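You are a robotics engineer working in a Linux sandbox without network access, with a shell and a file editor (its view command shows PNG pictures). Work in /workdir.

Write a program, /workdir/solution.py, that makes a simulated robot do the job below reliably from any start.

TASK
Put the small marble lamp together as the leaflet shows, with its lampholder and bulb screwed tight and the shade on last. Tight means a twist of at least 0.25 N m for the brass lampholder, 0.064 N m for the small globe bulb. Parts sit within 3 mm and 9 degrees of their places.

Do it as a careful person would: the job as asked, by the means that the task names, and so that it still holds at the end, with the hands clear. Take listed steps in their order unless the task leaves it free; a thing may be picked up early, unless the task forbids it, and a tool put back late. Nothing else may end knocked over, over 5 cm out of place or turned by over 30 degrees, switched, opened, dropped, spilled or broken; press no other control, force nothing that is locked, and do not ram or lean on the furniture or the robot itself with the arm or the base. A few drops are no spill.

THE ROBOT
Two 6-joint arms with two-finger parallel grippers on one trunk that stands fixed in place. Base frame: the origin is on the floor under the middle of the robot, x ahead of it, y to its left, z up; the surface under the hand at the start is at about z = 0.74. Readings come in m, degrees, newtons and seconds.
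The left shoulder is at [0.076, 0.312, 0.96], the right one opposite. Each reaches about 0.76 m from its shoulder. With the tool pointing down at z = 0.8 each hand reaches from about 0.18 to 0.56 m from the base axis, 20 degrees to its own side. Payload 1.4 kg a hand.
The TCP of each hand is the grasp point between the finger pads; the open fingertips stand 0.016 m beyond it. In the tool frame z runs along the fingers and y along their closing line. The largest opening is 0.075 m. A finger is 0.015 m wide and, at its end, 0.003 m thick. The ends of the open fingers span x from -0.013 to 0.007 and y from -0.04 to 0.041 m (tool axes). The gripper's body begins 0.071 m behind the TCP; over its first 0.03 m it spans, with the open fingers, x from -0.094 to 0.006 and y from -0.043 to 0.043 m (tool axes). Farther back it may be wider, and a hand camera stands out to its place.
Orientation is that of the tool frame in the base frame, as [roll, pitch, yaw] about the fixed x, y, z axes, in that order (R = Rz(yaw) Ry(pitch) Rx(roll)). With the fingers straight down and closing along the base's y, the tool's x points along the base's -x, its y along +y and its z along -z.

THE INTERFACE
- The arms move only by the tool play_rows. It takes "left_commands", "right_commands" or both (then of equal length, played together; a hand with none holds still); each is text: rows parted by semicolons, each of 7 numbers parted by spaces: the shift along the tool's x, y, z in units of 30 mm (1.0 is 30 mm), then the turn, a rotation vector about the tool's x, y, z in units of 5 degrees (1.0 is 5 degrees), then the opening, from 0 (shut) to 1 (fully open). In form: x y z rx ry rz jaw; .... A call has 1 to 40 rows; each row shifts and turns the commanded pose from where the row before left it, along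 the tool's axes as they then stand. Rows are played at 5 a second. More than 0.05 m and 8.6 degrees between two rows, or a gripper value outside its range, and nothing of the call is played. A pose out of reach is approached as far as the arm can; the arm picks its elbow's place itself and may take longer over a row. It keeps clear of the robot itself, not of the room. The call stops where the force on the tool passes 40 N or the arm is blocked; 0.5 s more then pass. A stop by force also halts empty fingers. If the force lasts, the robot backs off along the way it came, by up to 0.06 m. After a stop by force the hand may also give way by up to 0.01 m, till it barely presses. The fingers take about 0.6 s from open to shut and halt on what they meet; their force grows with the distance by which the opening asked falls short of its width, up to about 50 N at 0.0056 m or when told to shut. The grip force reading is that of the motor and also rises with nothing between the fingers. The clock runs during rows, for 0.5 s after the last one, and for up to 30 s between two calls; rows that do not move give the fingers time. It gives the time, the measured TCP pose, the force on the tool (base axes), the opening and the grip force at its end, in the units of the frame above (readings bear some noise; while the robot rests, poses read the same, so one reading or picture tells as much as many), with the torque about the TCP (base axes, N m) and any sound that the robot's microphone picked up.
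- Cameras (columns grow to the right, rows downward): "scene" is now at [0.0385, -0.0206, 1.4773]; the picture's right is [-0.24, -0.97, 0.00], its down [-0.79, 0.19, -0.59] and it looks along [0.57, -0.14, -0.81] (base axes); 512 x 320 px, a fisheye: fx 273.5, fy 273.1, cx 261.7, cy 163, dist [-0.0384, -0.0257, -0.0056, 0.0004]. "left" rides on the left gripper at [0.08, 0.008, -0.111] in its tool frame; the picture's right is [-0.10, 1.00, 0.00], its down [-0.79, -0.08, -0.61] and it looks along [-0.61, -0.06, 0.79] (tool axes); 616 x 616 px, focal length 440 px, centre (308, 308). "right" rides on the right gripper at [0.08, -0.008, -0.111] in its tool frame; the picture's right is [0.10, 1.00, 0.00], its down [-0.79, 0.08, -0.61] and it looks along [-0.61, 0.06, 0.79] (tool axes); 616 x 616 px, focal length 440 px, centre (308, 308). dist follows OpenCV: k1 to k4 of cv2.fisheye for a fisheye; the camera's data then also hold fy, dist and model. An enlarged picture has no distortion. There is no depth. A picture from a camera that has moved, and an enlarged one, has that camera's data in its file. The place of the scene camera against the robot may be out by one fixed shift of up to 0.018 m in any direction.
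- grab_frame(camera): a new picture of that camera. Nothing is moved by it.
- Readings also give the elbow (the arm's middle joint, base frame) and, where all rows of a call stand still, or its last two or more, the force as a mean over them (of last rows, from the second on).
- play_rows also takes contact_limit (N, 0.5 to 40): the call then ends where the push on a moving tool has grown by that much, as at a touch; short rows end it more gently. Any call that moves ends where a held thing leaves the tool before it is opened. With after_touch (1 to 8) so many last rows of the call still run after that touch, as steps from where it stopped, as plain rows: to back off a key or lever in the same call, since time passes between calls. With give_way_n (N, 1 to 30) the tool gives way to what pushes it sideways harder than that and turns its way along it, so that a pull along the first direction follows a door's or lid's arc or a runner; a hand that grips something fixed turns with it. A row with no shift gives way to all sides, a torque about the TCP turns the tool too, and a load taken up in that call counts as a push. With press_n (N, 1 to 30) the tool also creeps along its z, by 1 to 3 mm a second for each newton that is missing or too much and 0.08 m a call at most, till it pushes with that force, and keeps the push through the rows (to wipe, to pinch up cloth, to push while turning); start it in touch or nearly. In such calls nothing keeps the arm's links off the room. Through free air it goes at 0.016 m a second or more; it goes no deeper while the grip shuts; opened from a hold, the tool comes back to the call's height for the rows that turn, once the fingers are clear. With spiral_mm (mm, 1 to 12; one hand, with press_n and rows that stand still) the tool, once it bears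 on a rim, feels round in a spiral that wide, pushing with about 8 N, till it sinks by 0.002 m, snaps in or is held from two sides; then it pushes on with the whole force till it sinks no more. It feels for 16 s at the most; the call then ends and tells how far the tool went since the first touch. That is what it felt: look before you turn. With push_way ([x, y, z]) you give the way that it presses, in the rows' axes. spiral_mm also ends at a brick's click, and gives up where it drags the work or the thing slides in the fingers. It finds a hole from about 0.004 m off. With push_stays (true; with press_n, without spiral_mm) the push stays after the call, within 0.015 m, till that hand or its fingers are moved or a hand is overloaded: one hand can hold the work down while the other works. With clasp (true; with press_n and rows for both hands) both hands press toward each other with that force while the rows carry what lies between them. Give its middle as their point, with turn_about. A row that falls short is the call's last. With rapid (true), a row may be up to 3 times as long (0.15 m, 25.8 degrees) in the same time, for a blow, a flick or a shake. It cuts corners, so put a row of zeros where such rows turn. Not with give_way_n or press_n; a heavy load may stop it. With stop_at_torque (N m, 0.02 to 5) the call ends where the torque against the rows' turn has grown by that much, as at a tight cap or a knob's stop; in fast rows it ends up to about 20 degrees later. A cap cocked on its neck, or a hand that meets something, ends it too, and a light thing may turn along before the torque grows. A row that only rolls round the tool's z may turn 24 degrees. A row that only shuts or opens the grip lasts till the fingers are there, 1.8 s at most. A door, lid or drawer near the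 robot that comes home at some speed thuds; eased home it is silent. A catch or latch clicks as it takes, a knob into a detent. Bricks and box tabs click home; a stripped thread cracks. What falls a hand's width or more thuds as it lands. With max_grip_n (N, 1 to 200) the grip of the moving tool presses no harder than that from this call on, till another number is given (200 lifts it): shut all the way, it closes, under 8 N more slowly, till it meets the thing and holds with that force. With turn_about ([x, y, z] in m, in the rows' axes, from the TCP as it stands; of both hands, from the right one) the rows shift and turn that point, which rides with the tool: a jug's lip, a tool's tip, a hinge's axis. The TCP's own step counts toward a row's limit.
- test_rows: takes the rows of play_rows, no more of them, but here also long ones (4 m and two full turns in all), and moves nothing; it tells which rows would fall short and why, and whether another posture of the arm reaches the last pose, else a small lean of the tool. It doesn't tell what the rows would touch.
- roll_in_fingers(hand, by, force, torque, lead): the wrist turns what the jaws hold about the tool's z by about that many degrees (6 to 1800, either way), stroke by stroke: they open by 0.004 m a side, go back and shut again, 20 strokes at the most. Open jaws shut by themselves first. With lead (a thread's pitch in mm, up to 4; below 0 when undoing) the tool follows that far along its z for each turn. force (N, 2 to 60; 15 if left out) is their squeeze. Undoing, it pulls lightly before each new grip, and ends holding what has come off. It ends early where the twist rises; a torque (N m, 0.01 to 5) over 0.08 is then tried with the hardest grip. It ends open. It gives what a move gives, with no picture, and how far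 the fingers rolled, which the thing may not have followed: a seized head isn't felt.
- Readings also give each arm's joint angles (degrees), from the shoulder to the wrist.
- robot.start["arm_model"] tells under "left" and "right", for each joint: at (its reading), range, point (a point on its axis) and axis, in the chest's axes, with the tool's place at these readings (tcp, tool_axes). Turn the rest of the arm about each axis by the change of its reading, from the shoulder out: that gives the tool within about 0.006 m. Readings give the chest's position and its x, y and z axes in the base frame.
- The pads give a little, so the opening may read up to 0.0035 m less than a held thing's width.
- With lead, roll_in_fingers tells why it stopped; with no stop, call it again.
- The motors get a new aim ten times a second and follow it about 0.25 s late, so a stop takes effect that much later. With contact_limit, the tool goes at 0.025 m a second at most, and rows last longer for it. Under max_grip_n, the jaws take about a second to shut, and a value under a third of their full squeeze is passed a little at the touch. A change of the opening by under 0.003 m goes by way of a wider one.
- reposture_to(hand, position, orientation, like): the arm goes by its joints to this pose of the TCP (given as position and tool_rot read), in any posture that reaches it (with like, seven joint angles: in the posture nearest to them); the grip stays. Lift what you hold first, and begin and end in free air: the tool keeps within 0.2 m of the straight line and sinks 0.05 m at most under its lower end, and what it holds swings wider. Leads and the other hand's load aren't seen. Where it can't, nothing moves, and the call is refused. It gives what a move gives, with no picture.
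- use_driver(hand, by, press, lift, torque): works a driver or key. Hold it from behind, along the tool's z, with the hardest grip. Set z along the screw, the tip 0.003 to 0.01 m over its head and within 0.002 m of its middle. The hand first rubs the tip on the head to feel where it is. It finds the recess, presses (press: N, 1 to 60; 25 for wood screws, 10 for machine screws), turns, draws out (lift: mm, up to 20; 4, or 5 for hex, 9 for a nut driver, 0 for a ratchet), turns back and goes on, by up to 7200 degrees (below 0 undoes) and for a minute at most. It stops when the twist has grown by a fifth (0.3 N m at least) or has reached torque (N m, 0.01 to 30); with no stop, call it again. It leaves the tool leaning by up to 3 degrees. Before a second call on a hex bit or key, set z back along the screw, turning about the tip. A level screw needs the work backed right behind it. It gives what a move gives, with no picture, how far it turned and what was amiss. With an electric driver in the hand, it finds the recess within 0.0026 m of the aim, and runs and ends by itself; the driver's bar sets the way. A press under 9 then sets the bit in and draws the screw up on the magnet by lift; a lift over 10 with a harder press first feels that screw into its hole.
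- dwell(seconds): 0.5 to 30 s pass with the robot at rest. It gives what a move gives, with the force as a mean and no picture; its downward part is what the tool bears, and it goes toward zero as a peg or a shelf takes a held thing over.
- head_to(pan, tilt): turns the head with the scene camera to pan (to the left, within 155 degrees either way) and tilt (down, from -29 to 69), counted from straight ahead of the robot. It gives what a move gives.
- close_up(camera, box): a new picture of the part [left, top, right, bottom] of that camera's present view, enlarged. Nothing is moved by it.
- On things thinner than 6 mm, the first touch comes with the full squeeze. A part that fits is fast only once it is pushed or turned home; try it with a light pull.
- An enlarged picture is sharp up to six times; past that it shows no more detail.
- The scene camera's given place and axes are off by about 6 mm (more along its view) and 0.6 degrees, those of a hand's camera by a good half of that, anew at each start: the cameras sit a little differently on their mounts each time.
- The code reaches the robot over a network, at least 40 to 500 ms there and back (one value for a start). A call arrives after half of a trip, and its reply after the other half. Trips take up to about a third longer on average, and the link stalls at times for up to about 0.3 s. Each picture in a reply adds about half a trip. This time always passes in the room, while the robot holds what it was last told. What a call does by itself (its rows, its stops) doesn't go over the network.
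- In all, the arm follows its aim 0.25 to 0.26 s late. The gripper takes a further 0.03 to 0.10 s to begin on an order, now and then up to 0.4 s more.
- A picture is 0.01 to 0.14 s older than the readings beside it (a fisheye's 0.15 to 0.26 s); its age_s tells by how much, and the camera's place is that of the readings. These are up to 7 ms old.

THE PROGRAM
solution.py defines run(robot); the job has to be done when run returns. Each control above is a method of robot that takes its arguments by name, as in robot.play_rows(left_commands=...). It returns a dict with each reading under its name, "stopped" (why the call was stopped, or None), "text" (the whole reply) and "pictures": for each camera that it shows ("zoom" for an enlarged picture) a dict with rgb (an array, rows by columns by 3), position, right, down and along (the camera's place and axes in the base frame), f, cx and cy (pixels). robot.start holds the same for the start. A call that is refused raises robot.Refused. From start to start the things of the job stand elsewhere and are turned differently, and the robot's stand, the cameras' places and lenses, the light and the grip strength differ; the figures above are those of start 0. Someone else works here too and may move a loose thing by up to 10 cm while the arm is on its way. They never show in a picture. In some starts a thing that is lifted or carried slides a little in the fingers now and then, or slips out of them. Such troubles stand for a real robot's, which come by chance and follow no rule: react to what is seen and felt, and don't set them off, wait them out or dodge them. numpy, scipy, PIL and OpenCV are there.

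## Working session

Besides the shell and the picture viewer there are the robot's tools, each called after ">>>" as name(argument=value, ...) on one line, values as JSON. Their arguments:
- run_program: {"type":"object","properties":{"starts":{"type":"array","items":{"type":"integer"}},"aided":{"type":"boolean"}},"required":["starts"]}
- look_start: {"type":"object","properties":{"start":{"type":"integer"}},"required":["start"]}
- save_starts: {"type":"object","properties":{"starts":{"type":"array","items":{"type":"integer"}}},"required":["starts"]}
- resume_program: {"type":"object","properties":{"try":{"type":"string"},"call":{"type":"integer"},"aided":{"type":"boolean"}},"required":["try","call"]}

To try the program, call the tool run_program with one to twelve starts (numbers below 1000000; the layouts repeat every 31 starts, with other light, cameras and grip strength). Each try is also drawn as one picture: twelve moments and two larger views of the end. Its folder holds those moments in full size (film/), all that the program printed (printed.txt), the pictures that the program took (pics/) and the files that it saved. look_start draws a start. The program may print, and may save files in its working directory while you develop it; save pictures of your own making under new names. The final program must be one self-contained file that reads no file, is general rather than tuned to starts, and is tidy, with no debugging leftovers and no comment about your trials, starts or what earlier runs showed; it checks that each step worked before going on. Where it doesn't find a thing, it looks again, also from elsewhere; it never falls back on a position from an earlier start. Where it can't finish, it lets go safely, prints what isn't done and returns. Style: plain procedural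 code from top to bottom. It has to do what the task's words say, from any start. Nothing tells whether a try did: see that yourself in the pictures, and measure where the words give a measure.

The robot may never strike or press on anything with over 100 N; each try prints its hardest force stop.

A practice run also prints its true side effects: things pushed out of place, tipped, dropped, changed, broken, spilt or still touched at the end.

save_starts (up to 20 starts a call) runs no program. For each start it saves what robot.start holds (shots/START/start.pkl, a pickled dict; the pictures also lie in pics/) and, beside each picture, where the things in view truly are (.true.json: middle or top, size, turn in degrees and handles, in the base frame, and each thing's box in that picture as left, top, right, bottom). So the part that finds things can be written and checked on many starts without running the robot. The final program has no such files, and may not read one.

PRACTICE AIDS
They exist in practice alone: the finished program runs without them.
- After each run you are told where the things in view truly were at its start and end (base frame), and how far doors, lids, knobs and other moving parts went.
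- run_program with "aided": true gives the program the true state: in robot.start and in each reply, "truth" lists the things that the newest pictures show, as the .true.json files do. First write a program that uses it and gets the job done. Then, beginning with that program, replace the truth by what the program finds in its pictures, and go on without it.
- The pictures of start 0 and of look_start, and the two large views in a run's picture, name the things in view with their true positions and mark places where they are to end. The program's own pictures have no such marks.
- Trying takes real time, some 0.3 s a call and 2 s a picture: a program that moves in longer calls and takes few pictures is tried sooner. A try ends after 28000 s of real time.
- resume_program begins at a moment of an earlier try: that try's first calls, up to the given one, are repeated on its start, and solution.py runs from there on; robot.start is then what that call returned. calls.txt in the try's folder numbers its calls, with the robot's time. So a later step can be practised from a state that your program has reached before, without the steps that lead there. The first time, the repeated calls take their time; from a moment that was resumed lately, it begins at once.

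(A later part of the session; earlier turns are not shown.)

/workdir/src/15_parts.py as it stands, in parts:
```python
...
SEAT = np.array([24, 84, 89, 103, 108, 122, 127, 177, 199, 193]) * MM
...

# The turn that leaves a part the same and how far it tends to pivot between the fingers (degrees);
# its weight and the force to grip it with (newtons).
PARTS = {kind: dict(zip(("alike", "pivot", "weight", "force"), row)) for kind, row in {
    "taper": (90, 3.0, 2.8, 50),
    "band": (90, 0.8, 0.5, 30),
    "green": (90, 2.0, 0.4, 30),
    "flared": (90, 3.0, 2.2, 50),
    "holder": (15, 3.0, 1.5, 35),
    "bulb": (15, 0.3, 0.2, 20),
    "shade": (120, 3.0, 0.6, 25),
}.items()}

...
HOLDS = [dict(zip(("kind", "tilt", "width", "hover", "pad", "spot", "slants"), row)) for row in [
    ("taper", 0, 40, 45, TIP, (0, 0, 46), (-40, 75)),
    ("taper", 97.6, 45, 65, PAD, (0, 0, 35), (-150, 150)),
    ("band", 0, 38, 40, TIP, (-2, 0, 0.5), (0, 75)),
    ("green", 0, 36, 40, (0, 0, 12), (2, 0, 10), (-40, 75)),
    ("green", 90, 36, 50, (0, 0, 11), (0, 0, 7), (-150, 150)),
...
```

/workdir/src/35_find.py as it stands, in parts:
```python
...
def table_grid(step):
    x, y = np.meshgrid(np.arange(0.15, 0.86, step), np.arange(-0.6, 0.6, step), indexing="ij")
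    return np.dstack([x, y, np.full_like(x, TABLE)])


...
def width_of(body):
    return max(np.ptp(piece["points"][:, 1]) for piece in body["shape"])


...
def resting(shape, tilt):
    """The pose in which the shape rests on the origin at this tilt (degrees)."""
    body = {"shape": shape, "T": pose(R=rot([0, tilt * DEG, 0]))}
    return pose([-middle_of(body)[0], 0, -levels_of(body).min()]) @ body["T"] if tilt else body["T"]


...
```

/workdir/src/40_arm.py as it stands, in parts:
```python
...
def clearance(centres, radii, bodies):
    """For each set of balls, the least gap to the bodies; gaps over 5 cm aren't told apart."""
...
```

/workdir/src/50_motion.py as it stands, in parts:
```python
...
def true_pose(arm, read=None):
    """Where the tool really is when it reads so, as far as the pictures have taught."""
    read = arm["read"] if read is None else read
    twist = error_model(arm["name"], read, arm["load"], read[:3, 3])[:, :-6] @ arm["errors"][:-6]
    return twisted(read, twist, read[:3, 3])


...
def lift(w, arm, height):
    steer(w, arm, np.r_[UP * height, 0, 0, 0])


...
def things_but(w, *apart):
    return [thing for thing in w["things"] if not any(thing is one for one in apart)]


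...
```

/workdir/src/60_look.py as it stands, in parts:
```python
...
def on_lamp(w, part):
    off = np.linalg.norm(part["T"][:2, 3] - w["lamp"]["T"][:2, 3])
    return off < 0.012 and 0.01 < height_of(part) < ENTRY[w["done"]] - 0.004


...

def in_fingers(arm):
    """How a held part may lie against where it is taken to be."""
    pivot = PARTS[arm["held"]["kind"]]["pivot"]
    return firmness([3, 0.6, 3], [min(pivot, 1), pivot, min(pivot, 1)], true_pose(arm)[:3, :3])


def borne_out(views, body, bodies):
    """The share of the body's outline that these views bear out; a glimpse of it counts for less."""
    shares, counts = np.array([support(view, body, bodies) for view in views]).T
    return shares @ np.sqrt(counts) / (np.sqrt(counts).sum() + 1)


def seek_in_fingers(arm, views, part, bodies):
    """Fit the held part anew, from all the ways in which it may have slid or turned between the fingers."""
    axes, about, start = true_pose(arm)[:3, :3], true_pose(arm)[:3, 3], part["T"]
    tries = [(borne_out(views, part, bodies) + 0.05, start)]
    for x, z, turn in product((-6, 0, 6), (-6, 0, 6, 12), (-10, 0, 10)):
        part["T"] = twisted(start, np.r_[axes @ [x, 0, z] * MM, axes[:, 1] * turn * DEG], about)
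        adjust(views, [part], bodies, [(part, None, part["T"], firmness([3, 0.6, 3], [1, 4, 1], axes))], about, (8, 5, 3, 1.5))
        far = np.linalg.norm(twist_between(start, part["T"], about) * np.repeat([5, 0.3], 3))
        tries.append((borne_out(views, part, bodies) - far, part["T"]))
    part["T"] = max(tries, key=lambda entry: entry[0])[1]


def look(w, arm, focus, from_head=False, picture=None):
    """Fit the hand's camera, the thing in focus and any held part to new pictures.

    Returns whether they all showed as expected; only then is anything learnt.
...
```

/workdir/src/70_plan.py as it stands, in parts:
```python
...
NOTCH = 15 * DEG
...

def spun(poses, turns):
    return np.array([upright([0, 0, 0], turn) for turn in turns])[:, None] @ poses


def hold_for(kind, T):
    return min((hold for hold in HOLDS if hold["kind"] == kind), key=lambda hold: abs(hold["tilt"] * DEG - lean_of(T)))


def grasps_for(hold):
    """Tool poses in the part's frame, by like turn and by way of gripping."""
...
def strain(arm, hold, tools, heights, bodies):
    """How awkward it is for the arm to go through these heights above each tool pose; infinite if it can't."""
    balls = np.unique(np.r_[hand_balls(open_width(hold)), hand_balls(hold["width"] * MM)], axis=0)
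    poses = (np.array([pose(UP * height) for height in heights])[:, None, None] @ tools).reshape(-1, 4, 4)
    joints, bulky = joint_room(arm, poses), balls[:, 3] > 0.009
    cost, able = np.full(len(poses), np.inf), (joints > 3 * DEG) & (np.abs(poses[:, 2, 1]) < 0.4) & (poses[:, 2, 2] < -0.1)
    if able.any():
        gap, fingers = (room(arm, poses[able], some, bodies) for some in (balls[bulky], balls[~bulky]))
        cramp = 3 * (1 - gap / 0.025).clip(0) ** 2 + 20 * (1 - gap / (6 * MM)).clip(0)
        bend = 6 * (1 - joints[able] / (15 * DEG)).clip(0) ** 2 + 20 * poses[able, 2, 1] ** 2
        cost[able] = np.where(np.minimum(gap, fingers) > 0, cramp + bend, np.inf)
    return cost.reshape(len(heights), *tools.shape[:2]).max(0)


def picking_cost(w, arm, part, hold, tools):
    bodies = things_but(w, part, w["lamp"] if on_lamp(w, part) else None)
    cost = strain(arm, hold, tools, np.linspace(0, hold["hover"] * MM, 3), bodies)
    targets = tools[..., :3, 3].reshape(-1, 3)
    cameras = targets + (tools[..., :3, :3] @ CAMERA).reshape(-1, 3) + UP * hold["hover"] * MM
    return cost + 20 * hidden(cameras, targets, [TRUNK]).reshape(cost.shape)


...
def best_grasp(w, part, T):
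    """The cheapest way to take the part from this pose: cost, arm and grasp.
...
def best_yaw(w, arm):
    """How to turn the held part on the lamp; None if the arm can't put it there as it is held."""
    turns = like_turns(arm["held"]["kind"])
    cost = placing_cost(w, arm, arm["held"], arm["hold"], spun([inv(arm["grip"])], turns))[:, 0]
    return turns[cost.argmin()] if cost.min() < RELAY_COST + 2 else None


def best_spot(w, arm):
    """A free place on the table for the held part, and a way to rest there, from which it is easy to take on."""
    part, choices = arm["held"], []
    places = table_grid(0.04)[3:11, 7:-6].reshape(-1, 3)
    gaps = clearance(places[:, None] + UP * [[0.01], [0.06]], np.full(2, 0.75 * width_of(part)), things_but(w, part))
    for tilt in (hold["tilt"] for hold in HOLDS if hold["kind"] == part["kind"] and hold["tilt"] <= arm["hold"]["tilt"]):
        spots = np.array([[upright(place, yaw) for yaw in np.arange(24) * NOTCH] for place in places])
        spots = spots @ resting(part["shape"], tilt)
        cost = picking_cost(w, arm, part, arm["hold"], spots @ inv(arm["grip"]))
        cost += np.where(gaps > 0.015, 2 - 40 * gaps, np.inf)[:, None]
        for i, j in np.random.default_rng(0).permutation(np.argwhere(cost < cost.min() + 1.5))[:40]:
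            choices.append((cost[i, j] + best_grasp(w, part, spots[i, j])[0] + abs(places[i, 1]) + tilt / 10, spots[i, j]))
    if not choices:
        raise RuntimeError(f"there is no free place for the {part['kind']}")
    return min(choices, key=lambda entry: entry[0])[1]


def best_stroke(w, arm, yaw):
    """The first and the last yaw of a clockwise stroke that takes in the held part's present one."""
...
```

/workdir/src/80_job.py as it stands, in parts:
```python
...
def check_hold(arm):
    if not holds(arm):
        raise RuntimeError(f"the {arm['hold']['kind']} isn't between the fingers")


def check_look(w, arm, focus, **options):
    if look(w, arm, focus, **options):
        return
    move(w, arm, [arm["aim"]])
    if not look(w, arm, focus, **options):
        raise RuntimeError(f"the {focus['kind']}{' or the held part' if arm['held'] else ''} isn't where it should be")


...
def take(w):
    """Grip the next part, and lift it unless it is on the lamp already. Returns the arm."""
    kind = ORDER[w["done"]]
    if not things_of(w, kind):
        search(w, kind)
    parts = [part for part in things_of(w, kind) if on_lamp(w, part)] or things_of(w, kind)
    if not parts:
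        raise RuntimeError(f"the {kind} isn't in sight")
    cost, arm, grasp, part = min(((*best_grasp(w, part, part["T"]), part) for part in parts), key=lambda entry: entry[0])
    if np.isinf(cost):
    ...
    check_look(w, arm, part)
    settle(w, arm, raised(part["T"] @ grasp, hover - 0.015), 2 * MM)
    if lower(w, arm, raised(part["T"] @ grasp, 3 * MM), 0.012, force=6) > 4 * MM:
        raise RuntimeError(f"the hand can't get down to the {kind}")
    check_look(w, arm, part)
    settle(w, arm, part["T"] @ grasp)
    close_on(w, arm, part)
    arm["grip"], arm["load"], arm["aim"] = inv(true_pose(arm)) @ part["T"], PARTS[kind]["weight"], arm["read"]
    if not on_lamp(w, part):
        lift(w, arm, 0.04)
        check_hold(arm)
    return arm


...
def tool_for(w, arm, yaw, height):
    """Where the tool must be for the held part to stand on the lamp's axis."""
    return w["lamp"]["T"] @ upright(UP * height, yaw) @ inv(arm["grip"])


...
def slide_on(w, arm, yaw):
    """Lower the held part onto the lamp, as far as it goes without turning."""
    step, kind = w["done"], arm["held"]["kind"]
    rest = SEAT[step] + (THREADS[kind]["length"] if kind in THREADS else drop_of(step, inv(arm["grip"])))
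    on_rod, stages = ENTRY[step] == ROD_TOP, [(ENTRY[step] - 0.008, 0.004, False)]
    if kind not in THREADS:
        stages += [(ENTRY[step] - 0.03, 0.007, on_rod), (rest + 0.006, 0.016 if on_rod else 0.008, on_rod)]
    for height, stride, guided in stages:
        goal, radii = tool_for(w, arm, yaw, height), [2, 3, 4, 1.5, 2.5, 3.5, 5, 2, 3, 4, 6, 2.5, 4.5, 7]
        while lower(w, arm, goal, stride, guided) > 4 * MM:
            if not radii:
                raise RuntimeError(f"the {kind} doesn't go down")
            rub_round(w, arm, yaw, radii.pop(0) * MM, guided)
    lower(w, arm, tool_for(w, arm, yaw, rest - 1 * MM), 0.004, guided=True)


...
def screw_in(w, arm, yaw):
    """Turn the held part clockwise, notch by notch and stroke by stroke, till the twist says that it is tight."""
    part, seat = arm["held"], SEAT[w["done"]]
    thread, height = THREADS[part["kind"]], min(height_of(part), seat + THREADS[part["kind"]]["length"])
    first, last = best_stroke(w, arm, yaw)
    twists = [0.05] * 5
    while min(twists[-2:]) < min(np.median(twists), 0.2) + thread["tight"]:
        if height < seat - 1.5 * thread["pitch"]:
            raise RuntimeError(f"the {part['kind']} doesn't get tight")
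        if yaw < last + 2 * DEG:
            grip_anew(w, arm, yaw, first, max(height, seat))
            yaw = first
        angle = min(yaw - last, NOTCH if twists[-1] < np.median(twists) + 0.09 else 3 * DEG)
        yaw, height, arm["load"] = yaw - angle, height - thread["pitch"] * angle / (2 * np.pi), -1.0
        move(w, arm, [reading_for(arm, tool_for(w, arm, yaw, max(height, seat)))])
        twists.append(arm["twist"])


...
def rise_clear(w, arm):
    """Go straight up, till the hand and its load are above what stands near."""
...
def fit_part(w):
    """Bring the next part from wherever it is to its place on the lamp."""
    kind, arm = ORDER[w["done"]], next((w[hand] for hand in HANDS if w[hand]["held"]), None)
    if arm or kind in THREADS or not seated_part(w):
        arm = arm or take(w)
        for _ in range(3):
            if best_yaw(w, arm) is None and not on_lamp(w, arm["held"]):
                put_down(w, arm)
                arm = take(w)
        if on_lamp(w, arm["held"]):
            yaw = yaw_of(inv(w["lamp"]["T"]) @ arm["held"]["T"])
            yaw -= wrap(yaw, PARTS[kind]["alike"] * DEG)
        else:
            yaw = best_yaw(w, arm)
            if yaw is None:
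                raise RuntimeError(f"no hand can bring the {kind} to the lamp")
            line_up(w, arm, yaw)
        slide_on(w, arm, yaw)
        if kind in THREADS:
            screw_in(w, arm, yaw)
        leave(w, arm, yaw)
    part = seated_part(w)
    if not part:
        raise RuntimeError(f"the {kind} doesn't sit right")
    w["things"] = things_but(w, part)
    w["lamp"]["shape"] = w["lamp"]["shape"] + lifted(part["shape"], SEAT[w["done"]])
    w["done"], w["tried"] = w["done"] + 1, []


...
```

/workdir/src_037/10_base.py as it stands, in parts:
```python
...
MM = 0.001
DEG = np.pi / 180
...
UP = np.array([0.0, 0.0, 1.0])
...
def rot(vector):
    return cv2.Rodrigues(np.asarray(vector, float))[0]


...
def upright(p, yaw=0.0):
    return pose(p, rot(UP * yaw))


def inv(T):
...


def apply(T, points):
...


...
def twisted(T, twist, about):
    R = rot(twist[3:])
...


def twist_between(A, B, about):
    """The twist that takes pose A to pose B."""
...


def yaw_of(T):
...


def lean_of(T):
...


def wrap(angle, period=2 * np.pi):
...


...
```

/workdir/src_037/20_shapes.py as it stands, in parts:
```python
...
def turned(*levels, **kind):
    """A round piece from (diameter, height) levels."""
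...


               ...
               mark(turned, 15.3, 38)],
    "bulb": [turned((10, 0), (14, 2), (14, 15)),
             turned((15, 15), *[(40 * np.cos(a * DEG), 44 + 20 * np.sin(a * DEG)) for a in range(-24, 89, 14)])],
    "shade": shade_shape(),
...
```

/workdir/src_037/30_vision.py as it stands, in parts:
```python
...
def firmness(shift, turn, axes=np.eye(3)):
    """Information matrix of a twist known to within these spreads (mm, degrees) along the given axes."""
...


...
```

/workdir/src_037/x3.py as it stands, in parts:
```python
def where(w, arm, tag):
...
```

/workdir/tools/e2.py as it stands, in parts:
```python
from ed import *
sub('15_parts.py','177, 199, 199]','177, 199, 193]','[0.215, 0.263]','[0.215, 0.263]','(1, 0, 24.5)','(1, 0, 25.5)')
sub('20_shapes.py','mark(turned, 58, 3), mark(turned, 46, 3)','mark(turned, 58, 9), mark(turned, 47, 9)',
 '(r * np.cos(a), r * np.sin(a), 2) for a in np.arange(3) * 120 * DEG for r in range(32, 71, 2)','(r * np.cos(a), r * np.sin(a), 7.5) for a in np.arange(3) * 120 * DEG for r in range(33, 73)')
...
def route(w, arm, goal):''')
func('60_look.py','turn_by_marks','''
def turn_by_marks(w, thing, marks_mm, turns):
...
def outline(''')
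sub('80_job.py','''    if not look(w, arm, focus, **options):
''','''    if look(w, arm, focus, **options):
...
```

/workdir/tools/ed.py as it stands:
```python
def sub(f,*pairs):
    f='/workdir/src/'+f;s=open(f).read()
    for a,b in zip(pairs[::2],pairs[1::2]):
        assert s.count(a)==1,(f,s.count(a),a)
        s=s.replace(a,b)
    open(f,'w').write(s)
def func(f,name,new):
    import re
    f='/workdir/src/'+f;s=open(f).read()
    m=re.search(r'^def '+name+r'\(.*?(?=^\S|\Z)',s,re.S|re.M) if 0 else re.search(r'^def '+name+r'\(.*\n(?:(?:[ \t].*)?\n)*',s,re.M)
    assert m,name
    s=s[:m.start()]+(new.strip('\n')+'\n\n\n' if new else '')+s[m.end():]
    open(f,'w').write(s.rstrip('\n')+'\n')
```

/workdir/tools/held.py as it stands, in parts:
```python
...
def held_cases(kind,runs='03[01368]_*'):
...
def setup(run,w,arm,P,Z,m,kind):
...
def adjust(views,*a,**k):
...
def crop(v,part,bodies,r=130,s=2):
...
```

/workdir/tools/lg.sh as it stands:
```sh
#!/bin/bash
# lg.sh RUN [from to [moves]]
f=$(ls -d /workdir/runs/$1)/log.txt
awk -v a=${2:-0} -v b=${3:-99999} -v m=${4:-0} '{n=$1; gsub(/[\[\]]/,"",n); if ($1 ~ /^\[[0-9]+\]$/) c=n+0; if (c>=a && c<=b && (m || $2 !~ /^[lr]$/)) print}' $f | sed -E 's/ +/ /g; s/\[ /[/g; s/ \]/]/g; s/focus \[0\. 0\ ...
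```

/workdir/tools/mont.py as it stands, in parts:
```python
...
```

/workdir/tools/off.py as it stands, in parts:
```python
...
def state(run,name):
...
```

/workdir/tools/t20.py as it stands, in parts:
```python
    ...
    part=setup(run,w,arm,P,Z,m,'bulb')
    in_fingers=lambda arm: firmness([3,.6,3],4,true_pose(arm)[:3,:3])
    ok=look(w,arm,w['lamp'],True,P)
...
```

```bash
cd /workdir/tools; ./lg.sh 038_start46 411 680 | grep -v -E "^\[[0-9]+\] (leaflet|foot|shade|bulb|tray|ring|survey|spokes)" | sed -E 's/tool \[.*TRUE/TRUE/; s/to lamp.*TRUE/TRUE/; s/diff.*//' | cut -c1-170 | head -60
```

```text
[411] !! play_rows stopped in row 21 right hand: the held thing left the tool; the commanded pose is now the measured one stopped in row 21 right hand: the held thing lef
[411] TROUBLE the right arm stopped: stopped in row 21 right hand: the held thing left the tool; the commanded pose is now the measured one [assemble fit_part put_down tr
[416] ** MOVED brass lampholder [0.348 -0.214 0.759] -122.0 180
[424] holder [339.3 -210.7 778.] yaw 0.0 lean 180.0 0.55 TRUE yaw -122.0 tilt 180 z [0.74 0.778] 
[424] ==== step 7 holder
[427] look left holder True [holder 0.90/225] TRUE yaw -122.0 tilt 180 z [0.74 0.778] 
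[429] look left holder True [holder 0.89/226] TRUE yaw -122.0 tilt 180 z [0.74 0.778] 
[436] look left holder True [holder 0.79/189] TRUE yaw -122.0 tilt 180 z [0.74 0.778] 
[448] look left holder True [holder 0.87/154 0.72/118] TRUE yaw 174.0 tilt 180 z [0.771 0.81] 
[448] held [271. 158.2 809.1] yaw -59.9 lean 179.1 in hand [-0.6 1.2 0.5 -0.2 1.2 -0.3] TRUE yaw 174.0 tilt 180 z [0.771 0.81] 
[463] look right holder True [holder 0.87/228] TRUE yaw 174.0 tilt 180 z [0.771 0.81] 
[465] look right holder True [holder 0.87/231] TRUE yaw 174.0 tilt 180 z [0.771 0.81] 
[472] look right holder True [holder 0.82/191] TRUE yaw 174.0 tilt 180 z [0.771 0.81] 
[479] look right holder True [holder 0.77/193 0.83/6] TRUE yaw -156.0 tilt 179 z [0.773 0.812] 
[479] held [271.3 242.5 812.1] yaw -30.3 lean 179.6 in hand [-0.2 -0.1 0.4 -0. 0.4 0.] TRUE yaw -156.0 tilt 179 z [0.773 0.812] 
[494] ** MOVED brass lampholder [0.284 0.243 0.759] -155.0 180
[494] look right holder True [holder 0.87/228] TRUE yaw -155.0 tilt 180 z [0.74 0.778] 
[496] look right holder True [holder 0.87/229] TRUE yaw -155.0 tilt 180 z [0.74 0.778] 
[502] look right holder True [holder 0.76/193] TRUE yaw -155.0 tilt 180 z [0.74 0.778] 
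[511] look right holder True [holder 0.79/185 0.72/101] TRUE yaw 160.0 tilt 179 z [0.77 0.809] 
[511] held [267.4 -199.6 808.] yaw -74.5 lean 179.2 in hand [-0.7 0.6 0.8 -0.2 -0.2 -0.1] TRUE yaw 160.0 tilt 179 z [0.77 0.809] 
[522] look right holder True [holder 0.89/236] TRUE yaw 160.0 tilt 179 z [0.77 0.809] 
[524] look right holder True [holder 0.87/232] TRUE yaw 160.0 tilt 179 z [0.77 0.809] 
[531] look right holder True [holder 0.85/198] TRUE yaw 160.0 tilt 179 z [0.77 0.809] 
[536] TROUBLE no hand can bring the holder to the lamp [assemble fit_part]
[547] holder [181.1 -569.1 992.2] yaw 157.3 lean 150.2 0.55 TRUE yaw 36.0 tilt 150 z [0.941 1.004] 
[551] look right holder True [holder 0.82/197 0.67/6] TRUE yaw -173.0 tilt 177 z [0.769 0.811] 
[551] held [273.3 239.1 810.1] yaw -45.3 lean 176.5 in hand [2.4 -0.5 -0.5 -0.6 -3.3 0.9] TRUE yaw -173.0 tilt 177 z [0.769 0.811] 
[564] ==== step 7 holder
[567] look right holder True [holder 0.90/230] TRUE yaw -172.0 tilt 180 z [0.74 0.778] 
[569] look right holder True [holder 0.89/230] TRUE yaw -172.0 tilt 180 z [0.74 0.778] 
[577] look right holder True [holder 0.83/196] TRUE yaw -172.0 tilt 180 z [0.74 0.778] 
[585] look right holder True [holder 0.76/192 0.62/63] TRUE yaw -144.0 tilt 178 z [0.772 0.812] 
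[585] held [271.4 199.6 811.4] yaw -15.2 lean 177.7 in hand [2.1 -0.2 0.2 -0.1 -2.5 0.2] TRUE yaw -144.0 tilt 178 z [0.772 0.812] 
[600] ** MOVED brass lampholder [0.283 0.197 0.759] -144.0 180
[600] look left holder True [holder 0.92/225] TRUE yaw -144.0 tilt 180 z [0.74 0.778] 
[602] look left holder True [holder 0.92/225] TRUE yaw -144.0 tilt 180 z [0.74 0.778] 
[608] look left holder True [holder 0.89/192] TRUE yaw -144.0 tilt 180 z [0.74 0.778] 
[615] look left holder True [holder 0.87/155 0.69/109] TRUE yaw -144.0 tilt 179 z [0.772 0.81] 
[615] held [272.4 158.6 809.7] yaw -15.3 lean 179.2 in hand [-0.2 -0.1 0.3 0.1 1.1 -0.] TRUE yaw -144.0 tilt 179 z [0.772 0.81] 
[626] ** MOVED brass lampholder [0.28 0.153 0.759] -144.0 180
[626] look left holder True [holder 0.91/227] TRUE yaw -144.0 tilt 180 z [0.74 0.778] 
[628] look left holder True [holder 0.91/227] TRUE yaw -144.0 tilt 180 z [0.74 0.778] 
[634] look left holder True [holder 0.76/195] TRUE yaw -144.0 tilt 180 z [0.74 0.778] 
[645] look left holder True [holder 0.80/171 0.00/0] TRUE yaw -114.0 tilt 179 z [0.776 0.815] 
[645] held [270.3 -205.5 814.6] yaw 14.7 lean 178.4 in hand [-0.6 -0.2 0.8 -0.1 2.3 0.2] TRUE yaw -114.0 tilt 179 z [0.776 0.815] 
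[657] look left holder True [holder 0.87/225] TRUE yaw -114.0 tilt 179 z [0.776 0.815] 
[659] look left holder True [holder 0.88/225] TRUE yaw -114.0 tilt 179 z [0.776 0.815] 
[665] look left holder True [holder 0.80/194] TRUE yaw -114.0 tilt 179 z [0.776 0.815] 
[671] TROUBLE no hand can bring the holder to the lamp [assemble fit_part]
```

```bash
cd /workdir/tools; cat > t23.py <<'E'
exec(open('off.py').read())
w=state('038_start46','536'); arm=w['right']; part=arm['held']
g=inv(arm['grip']); print('grasp z in part',g[:3,2],np.arccos(-g[2,2])/DEG,'y',g[:3,1])
places = table_grid(0.04)[3:11, 7:-6].reshape(-1, 3)
for hold in [h for h in HOLDS if h['kind']=='holder']:
  G=grasps_for(hold)[0]; sl=range(hold['slants'][0],hold['slants'][1]+1,5)
  for tilt in (180,112,56.7,0):
    if tilt>hold['tilt']: continue
    spots = np.array([[upright(place, yaw) for yaw in np.arange(24) * NOTCH] for place in places[::3]])@resting(part['shape'],tilt)
    out=[(s,picking_cost(w,arm,part,hold,spots@g).min()) for s,g in zip(sl,G)]
    print('hold',hold['tilt'],'rest',tilt,' '.join(f'{s}:{c:.0f}' for s,c in out if np.isfinite(c)))
E
python3 t23.py
```

```text
grasp z in part [0.6653 0.385  0.6396] 129.76147156817726 y [ 0.505  -0.8631 -0.0058]
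hold 0 rest 0 -40:0 -35:0 -30:0 -25:0 -20:0 -15:0 -10:0 -5:0 0:0 5:0 10:0 15:0 20:0 25:0 30:0 35:0 40:0 45:0 50:0 55:0 60:1
hold 56.7 rest 56.7 5:12 10:1 15:0 20:0 25:0 30:0 35:0 40:0 45:0 50:0 55:0 60:0 65:0 70:0 75:0
hold 56.7 rest 0 -40:0 -35:0 -30:0 -25:0 -20:0 -15:0 -10:0 -5:0 0:0 5:0 10:0 15:0 20:0 25:0 30:0 35:0 40:0 45:0 50:0 55:0 60:1
hold 112 rest 112 80:0 85:0 90:0 95:0 100:0 105:0 110:0 115:0 120:0 125:0 130:0 135:0 140:0 145:0 150:0 155:0 160:0 165:0 170:12
hold 112 rest 56.7 80:0 85:0 90:0 95:0 100:0 105:0 110:1
hold 112 rest 0 
hold 180 rest 180 140:4 145:1 150:0 155:0 160:0 165:0 170:0 175:0 180:0 185:0 190:0 195:0 200:0 205:0 210:0 215:0 220:0 225:0 230:0 235:15
hold 180 rest 112 80:0 85:0 90:0 95:0 100:0 105:0 110:0 115:0 120:0 125:0 130:0 135:0 140:0 145:0 150:0 155:0 160:0 165:0 170:12
hold 180 rest 56.7 80:0 85:0 90:0 95:0 100:0 105:0 110:1
hold 180 rest 0 
```

```bash
cd /workdir/tools && cat > e.py <<'E'
from ed import *
func('70_plan.py','best_spot','''
def best_spot(w, arm):
    """A free place on the table for the held part, and a way to rest there, from which it is easy to take on."""
    part, grasp, choices = arm["held"], inv(arm["grip"]), []
    places = table_grid(0.04)[3:11, 7:-6].reshape(-1, 3)
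    gaps = clearance(places[:, None] + UP * [[0.01], [0.06]], np.full(2, 0.75 * width_of(part)), things_but(w, part))
    frames = np.array([[upright(place, yaw) for yaw in np.arange(24) * NOTCH] for place in places])
    tilts = [hold["tilt"] for hold in HOLDS if hold["kind"] == part["kind"] and hold["tilt"] <= arm["hold"]["tilt"]]
    for tilt, flip in ((tilt, flip) for tilt in tilts for flip in ((0, np.pi) if tilt % 180 else (0,))):
        spots = frames @ resting(part["shape"], tilt) @ upright([0, 0, 0], flip - like_turn(part["kind"], grasp))
        cost = picking_cost(w, arm, part, arm["hold"], spots @ grasp)
        cost += np.where(gaps > 0.015, 2 - 40 * gaps, np.inf)[:, None] + tilt / 10
        for i, j in np.random.default_rng(len(w["troubles"])).permutation(np.argwhere(cost < cost.min() + 1.5))[:30]:
            choices.append((cost[i, j] + best_grasp(w, part, spots[i, j])[0] + abs(places[i, 1]), spots[i, j]))
    if not choices:
        raise RuntimeError(f"there is no free place for the {part['kind']}")
    return min(choices, key=lambda entry: entry[0])[1]
''')
sub('70_plan.py','''def spun(''','''def like_turn(kind, T):
    """The one of those turns that is nearest to the pose's."""
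    return yaw_of(T) - wrap(yaw_of(T), PARTS[kind]["alike"] * DEG)


def spun(''','(np.abs(poses[:, 2, 1]) < 0.4)','(np.abs(poses[:, 2, 1]) < 0.55)')
sub('15_parts.py','''# The turn that leaves a part the same and how far it tends to pivot between the fingers (degrees);
# its weight and the force to grip it with (newtons).
PARTS = {kind: dict(zip(("alike", "pivot", "weight", "force"), row)) for kind, row in {
    "taper": (90, 3.0, 2.8, 50),
    "band": (90, 0.8, 0.5, 30),
    "green": (90, 2.0, 0.4, 30),
    "flared": (90, 3.0, 2.2, 50),
    "holder": (15, 3.0, 1.5, 35),
    "bulb": (15, 0.3, 0.2, 20),
    "shade": (120, 3.0, 0.6, 25),
}.items()}''','''# The turn that leaves a part the same (degrees); its weight and the force to grip it with (newtons); how far it
# tends to slide ahead between the fingers (millimetres) and to roll, pitch and swivel there (degrees).
PARTS = {kind: dict(zip(("alike", "weight", "force", "slide", "wobble"), row)) for kind, row in {
    "taper": (90, 2.8, 50, 3.0, (1, 3, 1)),
    "band": (90, 0.5, 30, 3.0, (0.8, 0.8, 0.8)),
    "green": (90, 0.4, 30, 3.0, (1, 2, 1)),
    "flared": (90, 2.2, 50, 3.0, (1, 3, 1)),
    "holder": (15, 1.5, 35, 3.0, (1, 3, 1)),
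    "bulb": (15, 0.2, 20, 3.0, (4, 1.5, 4)),
    "shade": (120, 0.6, 25, 0.7, (2, 3, 6)),
}.items()}''')
sub('20_shapes.py','''    "bulb": [turned((10, 0), (14, 2), (14, 15)),
             turned((15, 15), *[(40 * np.cos(a * DEG), 44 + 20 * np.sin(a * DEG)) for a in range(-24, 89, 14)])],''',
'''    "bulb": [turned((8.5, 0.3), (13.9, 3.8), (13.9, 16)), turned((16.8, 15.6), (30.8, 32)),
             turned(*[(40 * np.cos(a * DEG), 44 + 20 * np.sin(a * DEG)) for a in range(-47, 86, 12)])],''')
func('60_look.py','in_fingers','''
def in_fingers(arm):
    """How a held part may lie against where it is taken to be."""
    part = PARTS[arm["held"]["kind"]]
    return firmness([part["slide"], 0.7, 3], part["wobble"], rot(UP * yaw_of(true_pose(arm))))
''')
func('60_look.py','seek_in_fingers','''
def seek_in_fingers(arm, views, part, bodies):
    """Fit the held part anew, from all the ways in which it may have slid or turned between the fingers."""
    axes, about, start = rot(UP * yaw_of(true_pose(arm))), true_pose(arm)[:3, 3], part["T"]
    slides, rolls = ([0], (-26, -13, 0, 13, 26)) if part["kind"] == "bulb" else ((-2, 0, 2), [0])
    tries = [(borne_out(views, part, bodies) + 0.05, start)]
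    for ahead, up, roll, pitch in product(slides, (-12, -6, 0, 6), rolls, (-10, 0, 10)):
        shift = axes @ [ahead * PARTS[part["kind"]]["slide"], 0, up] * MM
        part["T"] = twisted(start, np.r_[shift, axes @ [roll, pitch, 0] * DEG], about)
        for reaches in ((8, 5), (3, 1.5)):
            adjust(views, [part], bodies, [(part, None, part["T"], in_fingers(arm))], about, reaches)
        far = np.linalg.norm(twist_between(start, part["T"], about) * np.repeat([5, 0.25], 3))
        tries.append((borne_out(views, part, bodies) - far, part["T"]))
    part["T"] = max(tries, key=lambda entry: entry[0])[1]
''')
sub('80_job.py','''    if not on_lamp(w, part):
        lift(w, arm, 0.04)
        check_hold(arm)
''','''    if kind == "shade" or not on_lamp(w, part):
        lift(w, arm, 0.085 if on_lamp(w, part) else 0.04)
        check_hold(arm)
''','"""Grip the next part, and lift it unless it is on the lamp already. Returns the arm."""','"""Grip the next part, and lift it unless it is on the rod or in its thread already. Returns the arm."""',
'''            yaw = yaw_of(inv(w["lamp"]["T"]) @ arm["held"]["T"])
            yaw -= wrap(yaw, PARTS[kind]["alike"] * DEG)
''','''            yaw = like_turn(kind, inv(w["lamp"]["T"]) @ arm["held"]["T"])
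''',
'''        goal, radii = tool_for(w, arm, yaw, height), [2, 3, 4, 1.5, 2.5, 3.5, 5, 2, 3, 4, 6, 2.5, 4.5, 7]
''','''        goal, radii = tool_for(w, arm, yaw, height), [2, 3, 1.5] if kind == "bulb" else [2, 3, 4, 1.5, 2.5, 3.5, 5, 2, 3, 6]
''',
'''    part, seat = arm["held"], SEAT[w["done"]]
''','''    part, seat = arm["held"], SEAT[w["done"]]
    check_look(w, arm, w["lamp"], from_head=True)
    if np.linalg.norm(part["T"][:2, 3] - w["lamp"]["T"][:2, 3]) > 5 * MM or lean_of(part["T"]) > 10 * DEG:
        rise_clear(w, arm)
        raise RuntimeError(f"the {part['kind']} has missed its thread")
''')
E
python3 e.py; sed -i '/in_fingers=lambda/d' t20.py; python3 t20.py; cat > t23.py <<'E'
exec(open('off.py').read())
import time
w=state('038_start46','536'); arm=w['right']; part=arm['held']
for _ in range(4):
    t=time.time(); T=best_spot(w,arm); part['T']=T; arm['held']=None
    c,arm,g=best_grasp(w,part,T); arm['held']=part; arm['hold']=hold_for('holder',T); arm['grip']=inv(g)
    print(round(time.time()-t),T[:3,3],lean_of(T)/DEG,c,arm['name'],np.arccos(-g[2,2])/DEG,(T@g)[2,1],best_yaw(w,arm))
    if best_yaw(w,arm) is not None: break
E
python3 t23.py
```

```text
030_start4 551 True ['0.89/107', '0.76/35'] slant 40 fore,side [-0.7 -0.4] true 0
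030_start9 528 True ['0.86/109', '0.70/32'] slant 40 fore,side [-0.1 -0. ] true 0
031_start10 552 True ['0.72/108', '0.61/22'] slant 40 fore,side [-1.1  0.7] true 1
031_start12 540 True ['0.74/105', '0.78/35'] slant 40 fore,side [-0.2  0.9] true 1
031_start2 539 True ['0.84/104', '0.68/32'] slant 40 fore,side [-1.   0.1] true 0
031_start5 587 True ['0.81/110', '0.75/33'] slant 40 fore,side [-0.5  0.5] true 0
031_start6 643 True ['0.76/112', '0.87/43'] slant 40 fore,side [-0.3 -0. ] true 0
031_start7 599 True ['0.76/112', '0.61/36'] slant 50 fore,side [0.2 0.2] true 1
031_start8 535 True ['0.81/120', '0.63/41'] slant 46 fore,side [-0.6  0.7] true 1
033_start1 556 True ['0.81/107', '0.56/18'] slant 40 fore,side [-1.   0.3] true 0
033_start11 523 True ['0.78/114', '0.77/35'] slant 40 fore,side [-0.7 -0.1] true 0
033_start2 529 True ['0.83/104', '0.64/31'] slant 41 fore,side [-1.3  0.5] true 1
033_start3 587 True ['0.74/102', '0.80/38'] slant 40 fore,side [-0.4  0.1] true 0
038_start31 522 True ['0.83/116', '0.65/40'] slant 46 fore,side [-0.8 -0.2] true 1
038_start35 532 True ['0.81/99', '0.92/24'] slant 40 fore,side [-1.2  0.3] true 1
038_start40 595 True ['0.74/104', '0.80/37'] slant 40 fore,side [-0.4  0.6] true 0
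038_start44 520 True ['0.68/115', '0.83/45'] slant 60 fore,side [-0. -0.] true 0
038_start45 557 True ['0.80/111', '0.94/33'] slant 40 fore,side [-0.8 -6.3] true 7
038_start45 560 True ['0.71/110', '0.94/31'] slant 39 fore,side [-0.6 -6.5] true 6
038_start45 622 True ['0.45/112', '0.73/37'] slant 40 fore,side [ 0.3 -7.6] true 23
038_start45 625 True ['0.51/112', '0.88/41'] slant 40 fore,side [ -4.7 -12.8] true 23
14 [ 0.367  -0.2754  0.7742] 111.99999999999999 15.661651839507629 right 80.00000000000003 3.1068666059791637e-16 None
12 [ 0.2741 -0.2553  0.753 ] 56.7 0.09176387762069459 right 50.0 -5.068085531647471e-16 1.0471975511965976
```

```bash
cd /workdir/tools && cat > e.py <<'E'
from ed import *
sub('60_look.py','''    axes, about, start = rot(UP * yaw_of(true_pose(arm))), true_pose(arm)[:3, 3], part["T"]
''','''    tool, start = true_pose(arm), part["T"]
    axes, about = rot(UP * yaw_of(tool)), apply(tool, np.array(arm["hold"]["pad"]) * MM)
''')
E
python3 e.py; cat > t24.py <<'E'
exec(open('held.py').read())
ims=[]
B=borne_out
for run,c,w,arm,P,Z,m in held_cases('bulb','038_start45'):
    if c<600: continue
    part=setup(run,w,arm,P,Z,m,'bulb'); sc=[]
    def borne_out(v,b,o):
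        s=B(v,b,o); sc.append((round(s,2),round(lean_of(b['T'])/DEG),b['T'])); return s
    ok=look(w,arm,w['lamp'],True,P)
    print([(float(a),b) for a,b,_ in sorted(sc,key=lambda e:-e[0])[:12]])
    part['T']=max(sc,key=lambda e:e[0])[2]
    ims+=[crop(v,part,w['things'],130) for v in VIEWS]
cv2.imwrite('../v/a.png',np.hstack(ims))
E
python3 t24.py
```

```text
[(0.8, 0), (0.59, 18), (0.58, 18), (0.54, 16), (0.53, 13), (0.52, 8), (0.52, 8), (0.52, 8), (0.51, 26), (0.5, 1), (0.49, 18), (0.49, 12)]
[(0.79, 0), (0.6, 14), (0.6, 14), (0.59, 20), (0.53, 16), (0.5, 6), (0.5, 6), (0.5, 23), (0.5, 24), (0.5, 5), (0.5, 6), (0.49, 10)]Traceback (most recent call last):
  File "/workdir/tools/t24.py", line 13, in <module>
    cv2.imwrite('../v/a.png',np.hstack(ims))
                             ~~~~~~~~~^^^^^
    return _nx.concatenate(arrs, 1, dtype=dtype, casting=casting)
           ~~~~~~~~~~~~~~~^^^^^^^^^^^^^^^^^^^^^^^^^^^^^^^^^^^^^^^
ValueError: all the input array dimensions except for the concatenation axis must match exactly, but along dimension 0, the array at index 0 has size 0 and the array at index 1 has size 520
```

View /workdir/v/a.png

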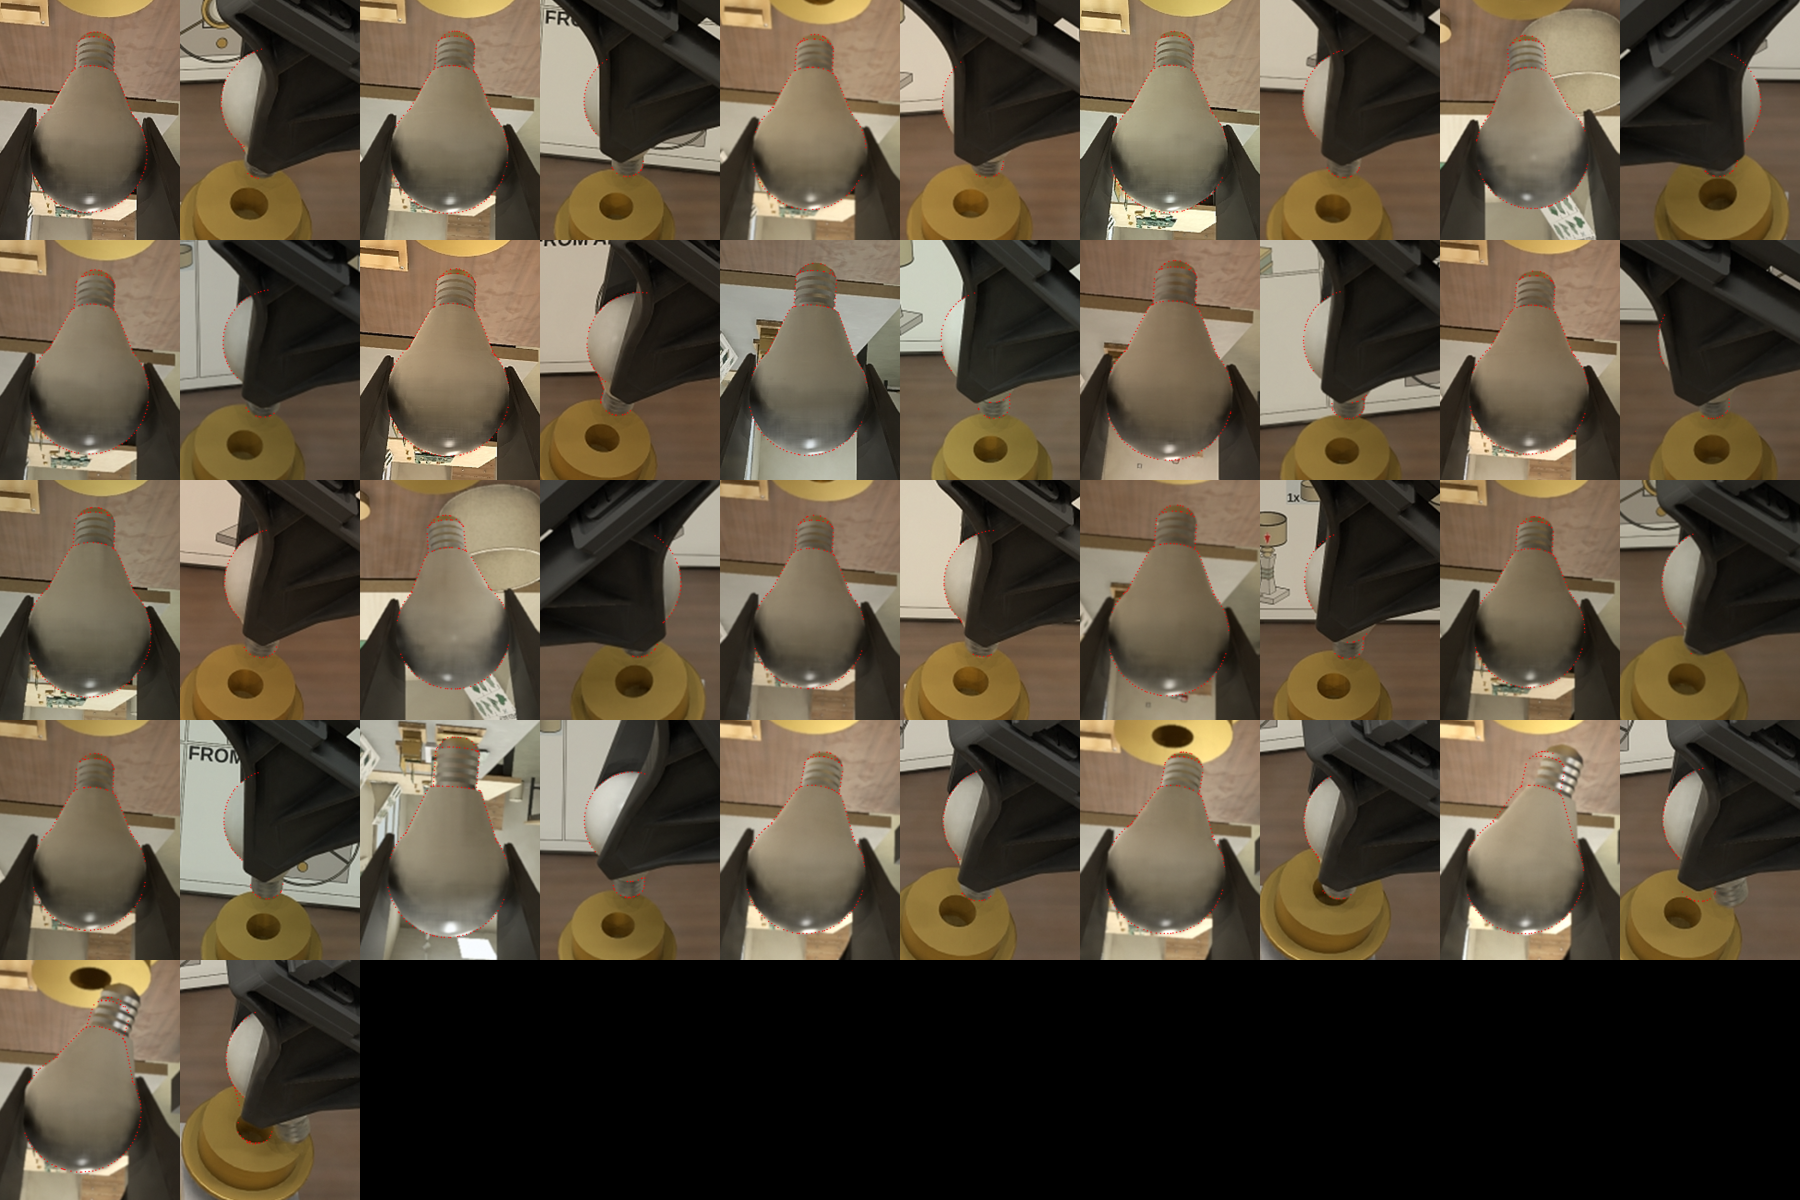

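```bash
cd /workdir/tools && cat > e.py <<'E'
from ed import *
func('60_look.py','seek_in_fingers','''
def seek_in_fingers(arm, views, part, bodies):
    """Fit the held part anew, from all the ways in which it may have slid or turned between the fingers."""
    tool, start, slide = true_pose(arm), part["T"], 2 * PARTS[part["kind"]]["slide"]
    axes, about = rot(UP * yaw_of(tool)), apply(tool, np.array(arm["hold"]["pad"]) * MM)
    ways = product((-slide, 0, slide), (-12, -6, 0, 6), [0], (-10, 0, 10))
    if part["kind"] == "bulb":
        ways = product([0], (-6, 0), range(-30, 31, 10), range(-30, 31, 10))
    tries = [(borne_out(views, part, bodies) + 0.05, start)]
    for ahead, up, roll, pitch in ways:
        part["T"] = twisted(start, np.r_[axes @ [ahead, 0, up] * MM, axes @ [roll, pitch, 0] * DEG], about)
        for reaches in ((8, 5), (3, 1.5)):
            adjust(views, [part], bodies, [(part, None, part["T"], in_fingers(arm) / 4)], about, reaches)
        far = np.linalg.norm(twist_between(start, part["T"], about) * np.repeat([5, 0.25], 3))
        tries.append((borne_out(views, part, bodies) - far, part["T"]))
    part["T"] = max(tries, key=lambda entry: entry[0])[1]
''')
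E
python3 e.py; sed -i 's/s=B(v,b,o); sc.append(\(.*\)); return s/s=B(v,b,o); b["kind"]=="bulb" and sc.append(\1); return s/; s/ok=look/t=time.time(); ok=look/; s/print(\[(float/print(time.time()-t,lean_of(part["T"])\/DEG,[(float/' t24.py; python3 t24.py; python3 t20.py | cut -c1-100
```

```text
3.145050048828125 22.682615707438373 [(0.78, 23), (0.78, 23), (0.76, 23), (0.74, 23), (0.73, 23), (0.73, 23), (0.71, 23), (0.59, 18), (0.59, 18), (0.56, 16), (0.55, 19), (0.54, 16)]
3.2116928100585938 22.78096437451957 [(0.75, 23), (0.75, 23), (0.75, 23), (0.74, 23), (0.62, 23), (0.6, 14), (0.6, 14), (0.59, 21), (0.59, 19), (0.58, 26), (0.57, 14), (0.56, 16)]
030_start4 551 True ['0.89/107', '0.76/35'] slant 40 fore,side [-0.7 -0.4] true 0
030_start9 528 True ['0.86/109', '0.70/32'] slant 40 fore,side [-0.1 -0. ] true 0
031_start10 552 True ['0.72/108', '0.61/22'] slant 40 fore,side [-1.1  0.7] true 1
031_start12 540 True ['0.74/105', '0.78/35'] slant 40 fore,side [-0.2  0.9] true 1
031_start2 539 True ['0.84/104', '0.68/32'] slant 40 fore,side [-1.   0.1] true 0
031_start5 587 True ['0.81/110', '0.75/33'] slant 40 fore,side [-0.5  0.5] true 0
031_start6 643 True ['0.76/112', '0.87/43'] slant 40 fore,side [-0.3 -0. ] true 0
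031_start7 599 True ['0.76/112', '0.61/36'] slant 50 fore,side [0.2 0.2] true 1
031_start8 535 True ['0.81/120', '0.63/41'] slant 46 fore,side [-0.6  0.7] true 1
033_start1 556 True ['0.81/107', '0.56/18'] slant 40 fore,side [-1.   0.3] true 0
033_start11 523 True ['0.78/114', '0.77/35'] slant 40 fore,side [-0.7 -0.1] true 0
033_start2 529 True ['0.83/104', '0.64/31'] slant 41 fore,side [-1.3  0.5] true 1
033_start3 587 True ['0.74/102', '0.80/38'] slant 40 fore,side [-0.4  0.1] true 0
038_start31 522 True ['0.83/116', '0.65/40'] slant 46 fore,side [-0.8 -0.2] true 1
038_start35 532 True ['0.81/99', '0.92/24'] slant 40 fore,side [-1.2  0.3] true 1
038_start40 595 True ['0.75/103', '0.80/37'] slant 40 fore,side [-0.3  0.6] true 0
038_start44 520 True ['0.68/115', '0.83/45'] slant 60 fore,side [-0. -0.] true 0
038_start45 557 True ['0.80/111', '0.94/33'] slant 40 fore,side [-0.8 -6.3] true 7
038_start45 560 True ['0.71/110', '0.94/31'] slant 39 fore,side [-0.6 -6.5] true 6
038_start45 622 True ['0.76/120', '0.93/41'] slant 40 fore,side [ 17.1 -14. ] true 23
038_start45 625 True ['0.71/119', '0.95/38'] slant 40 fore,side [ 17.1 -14.1] true 23
```

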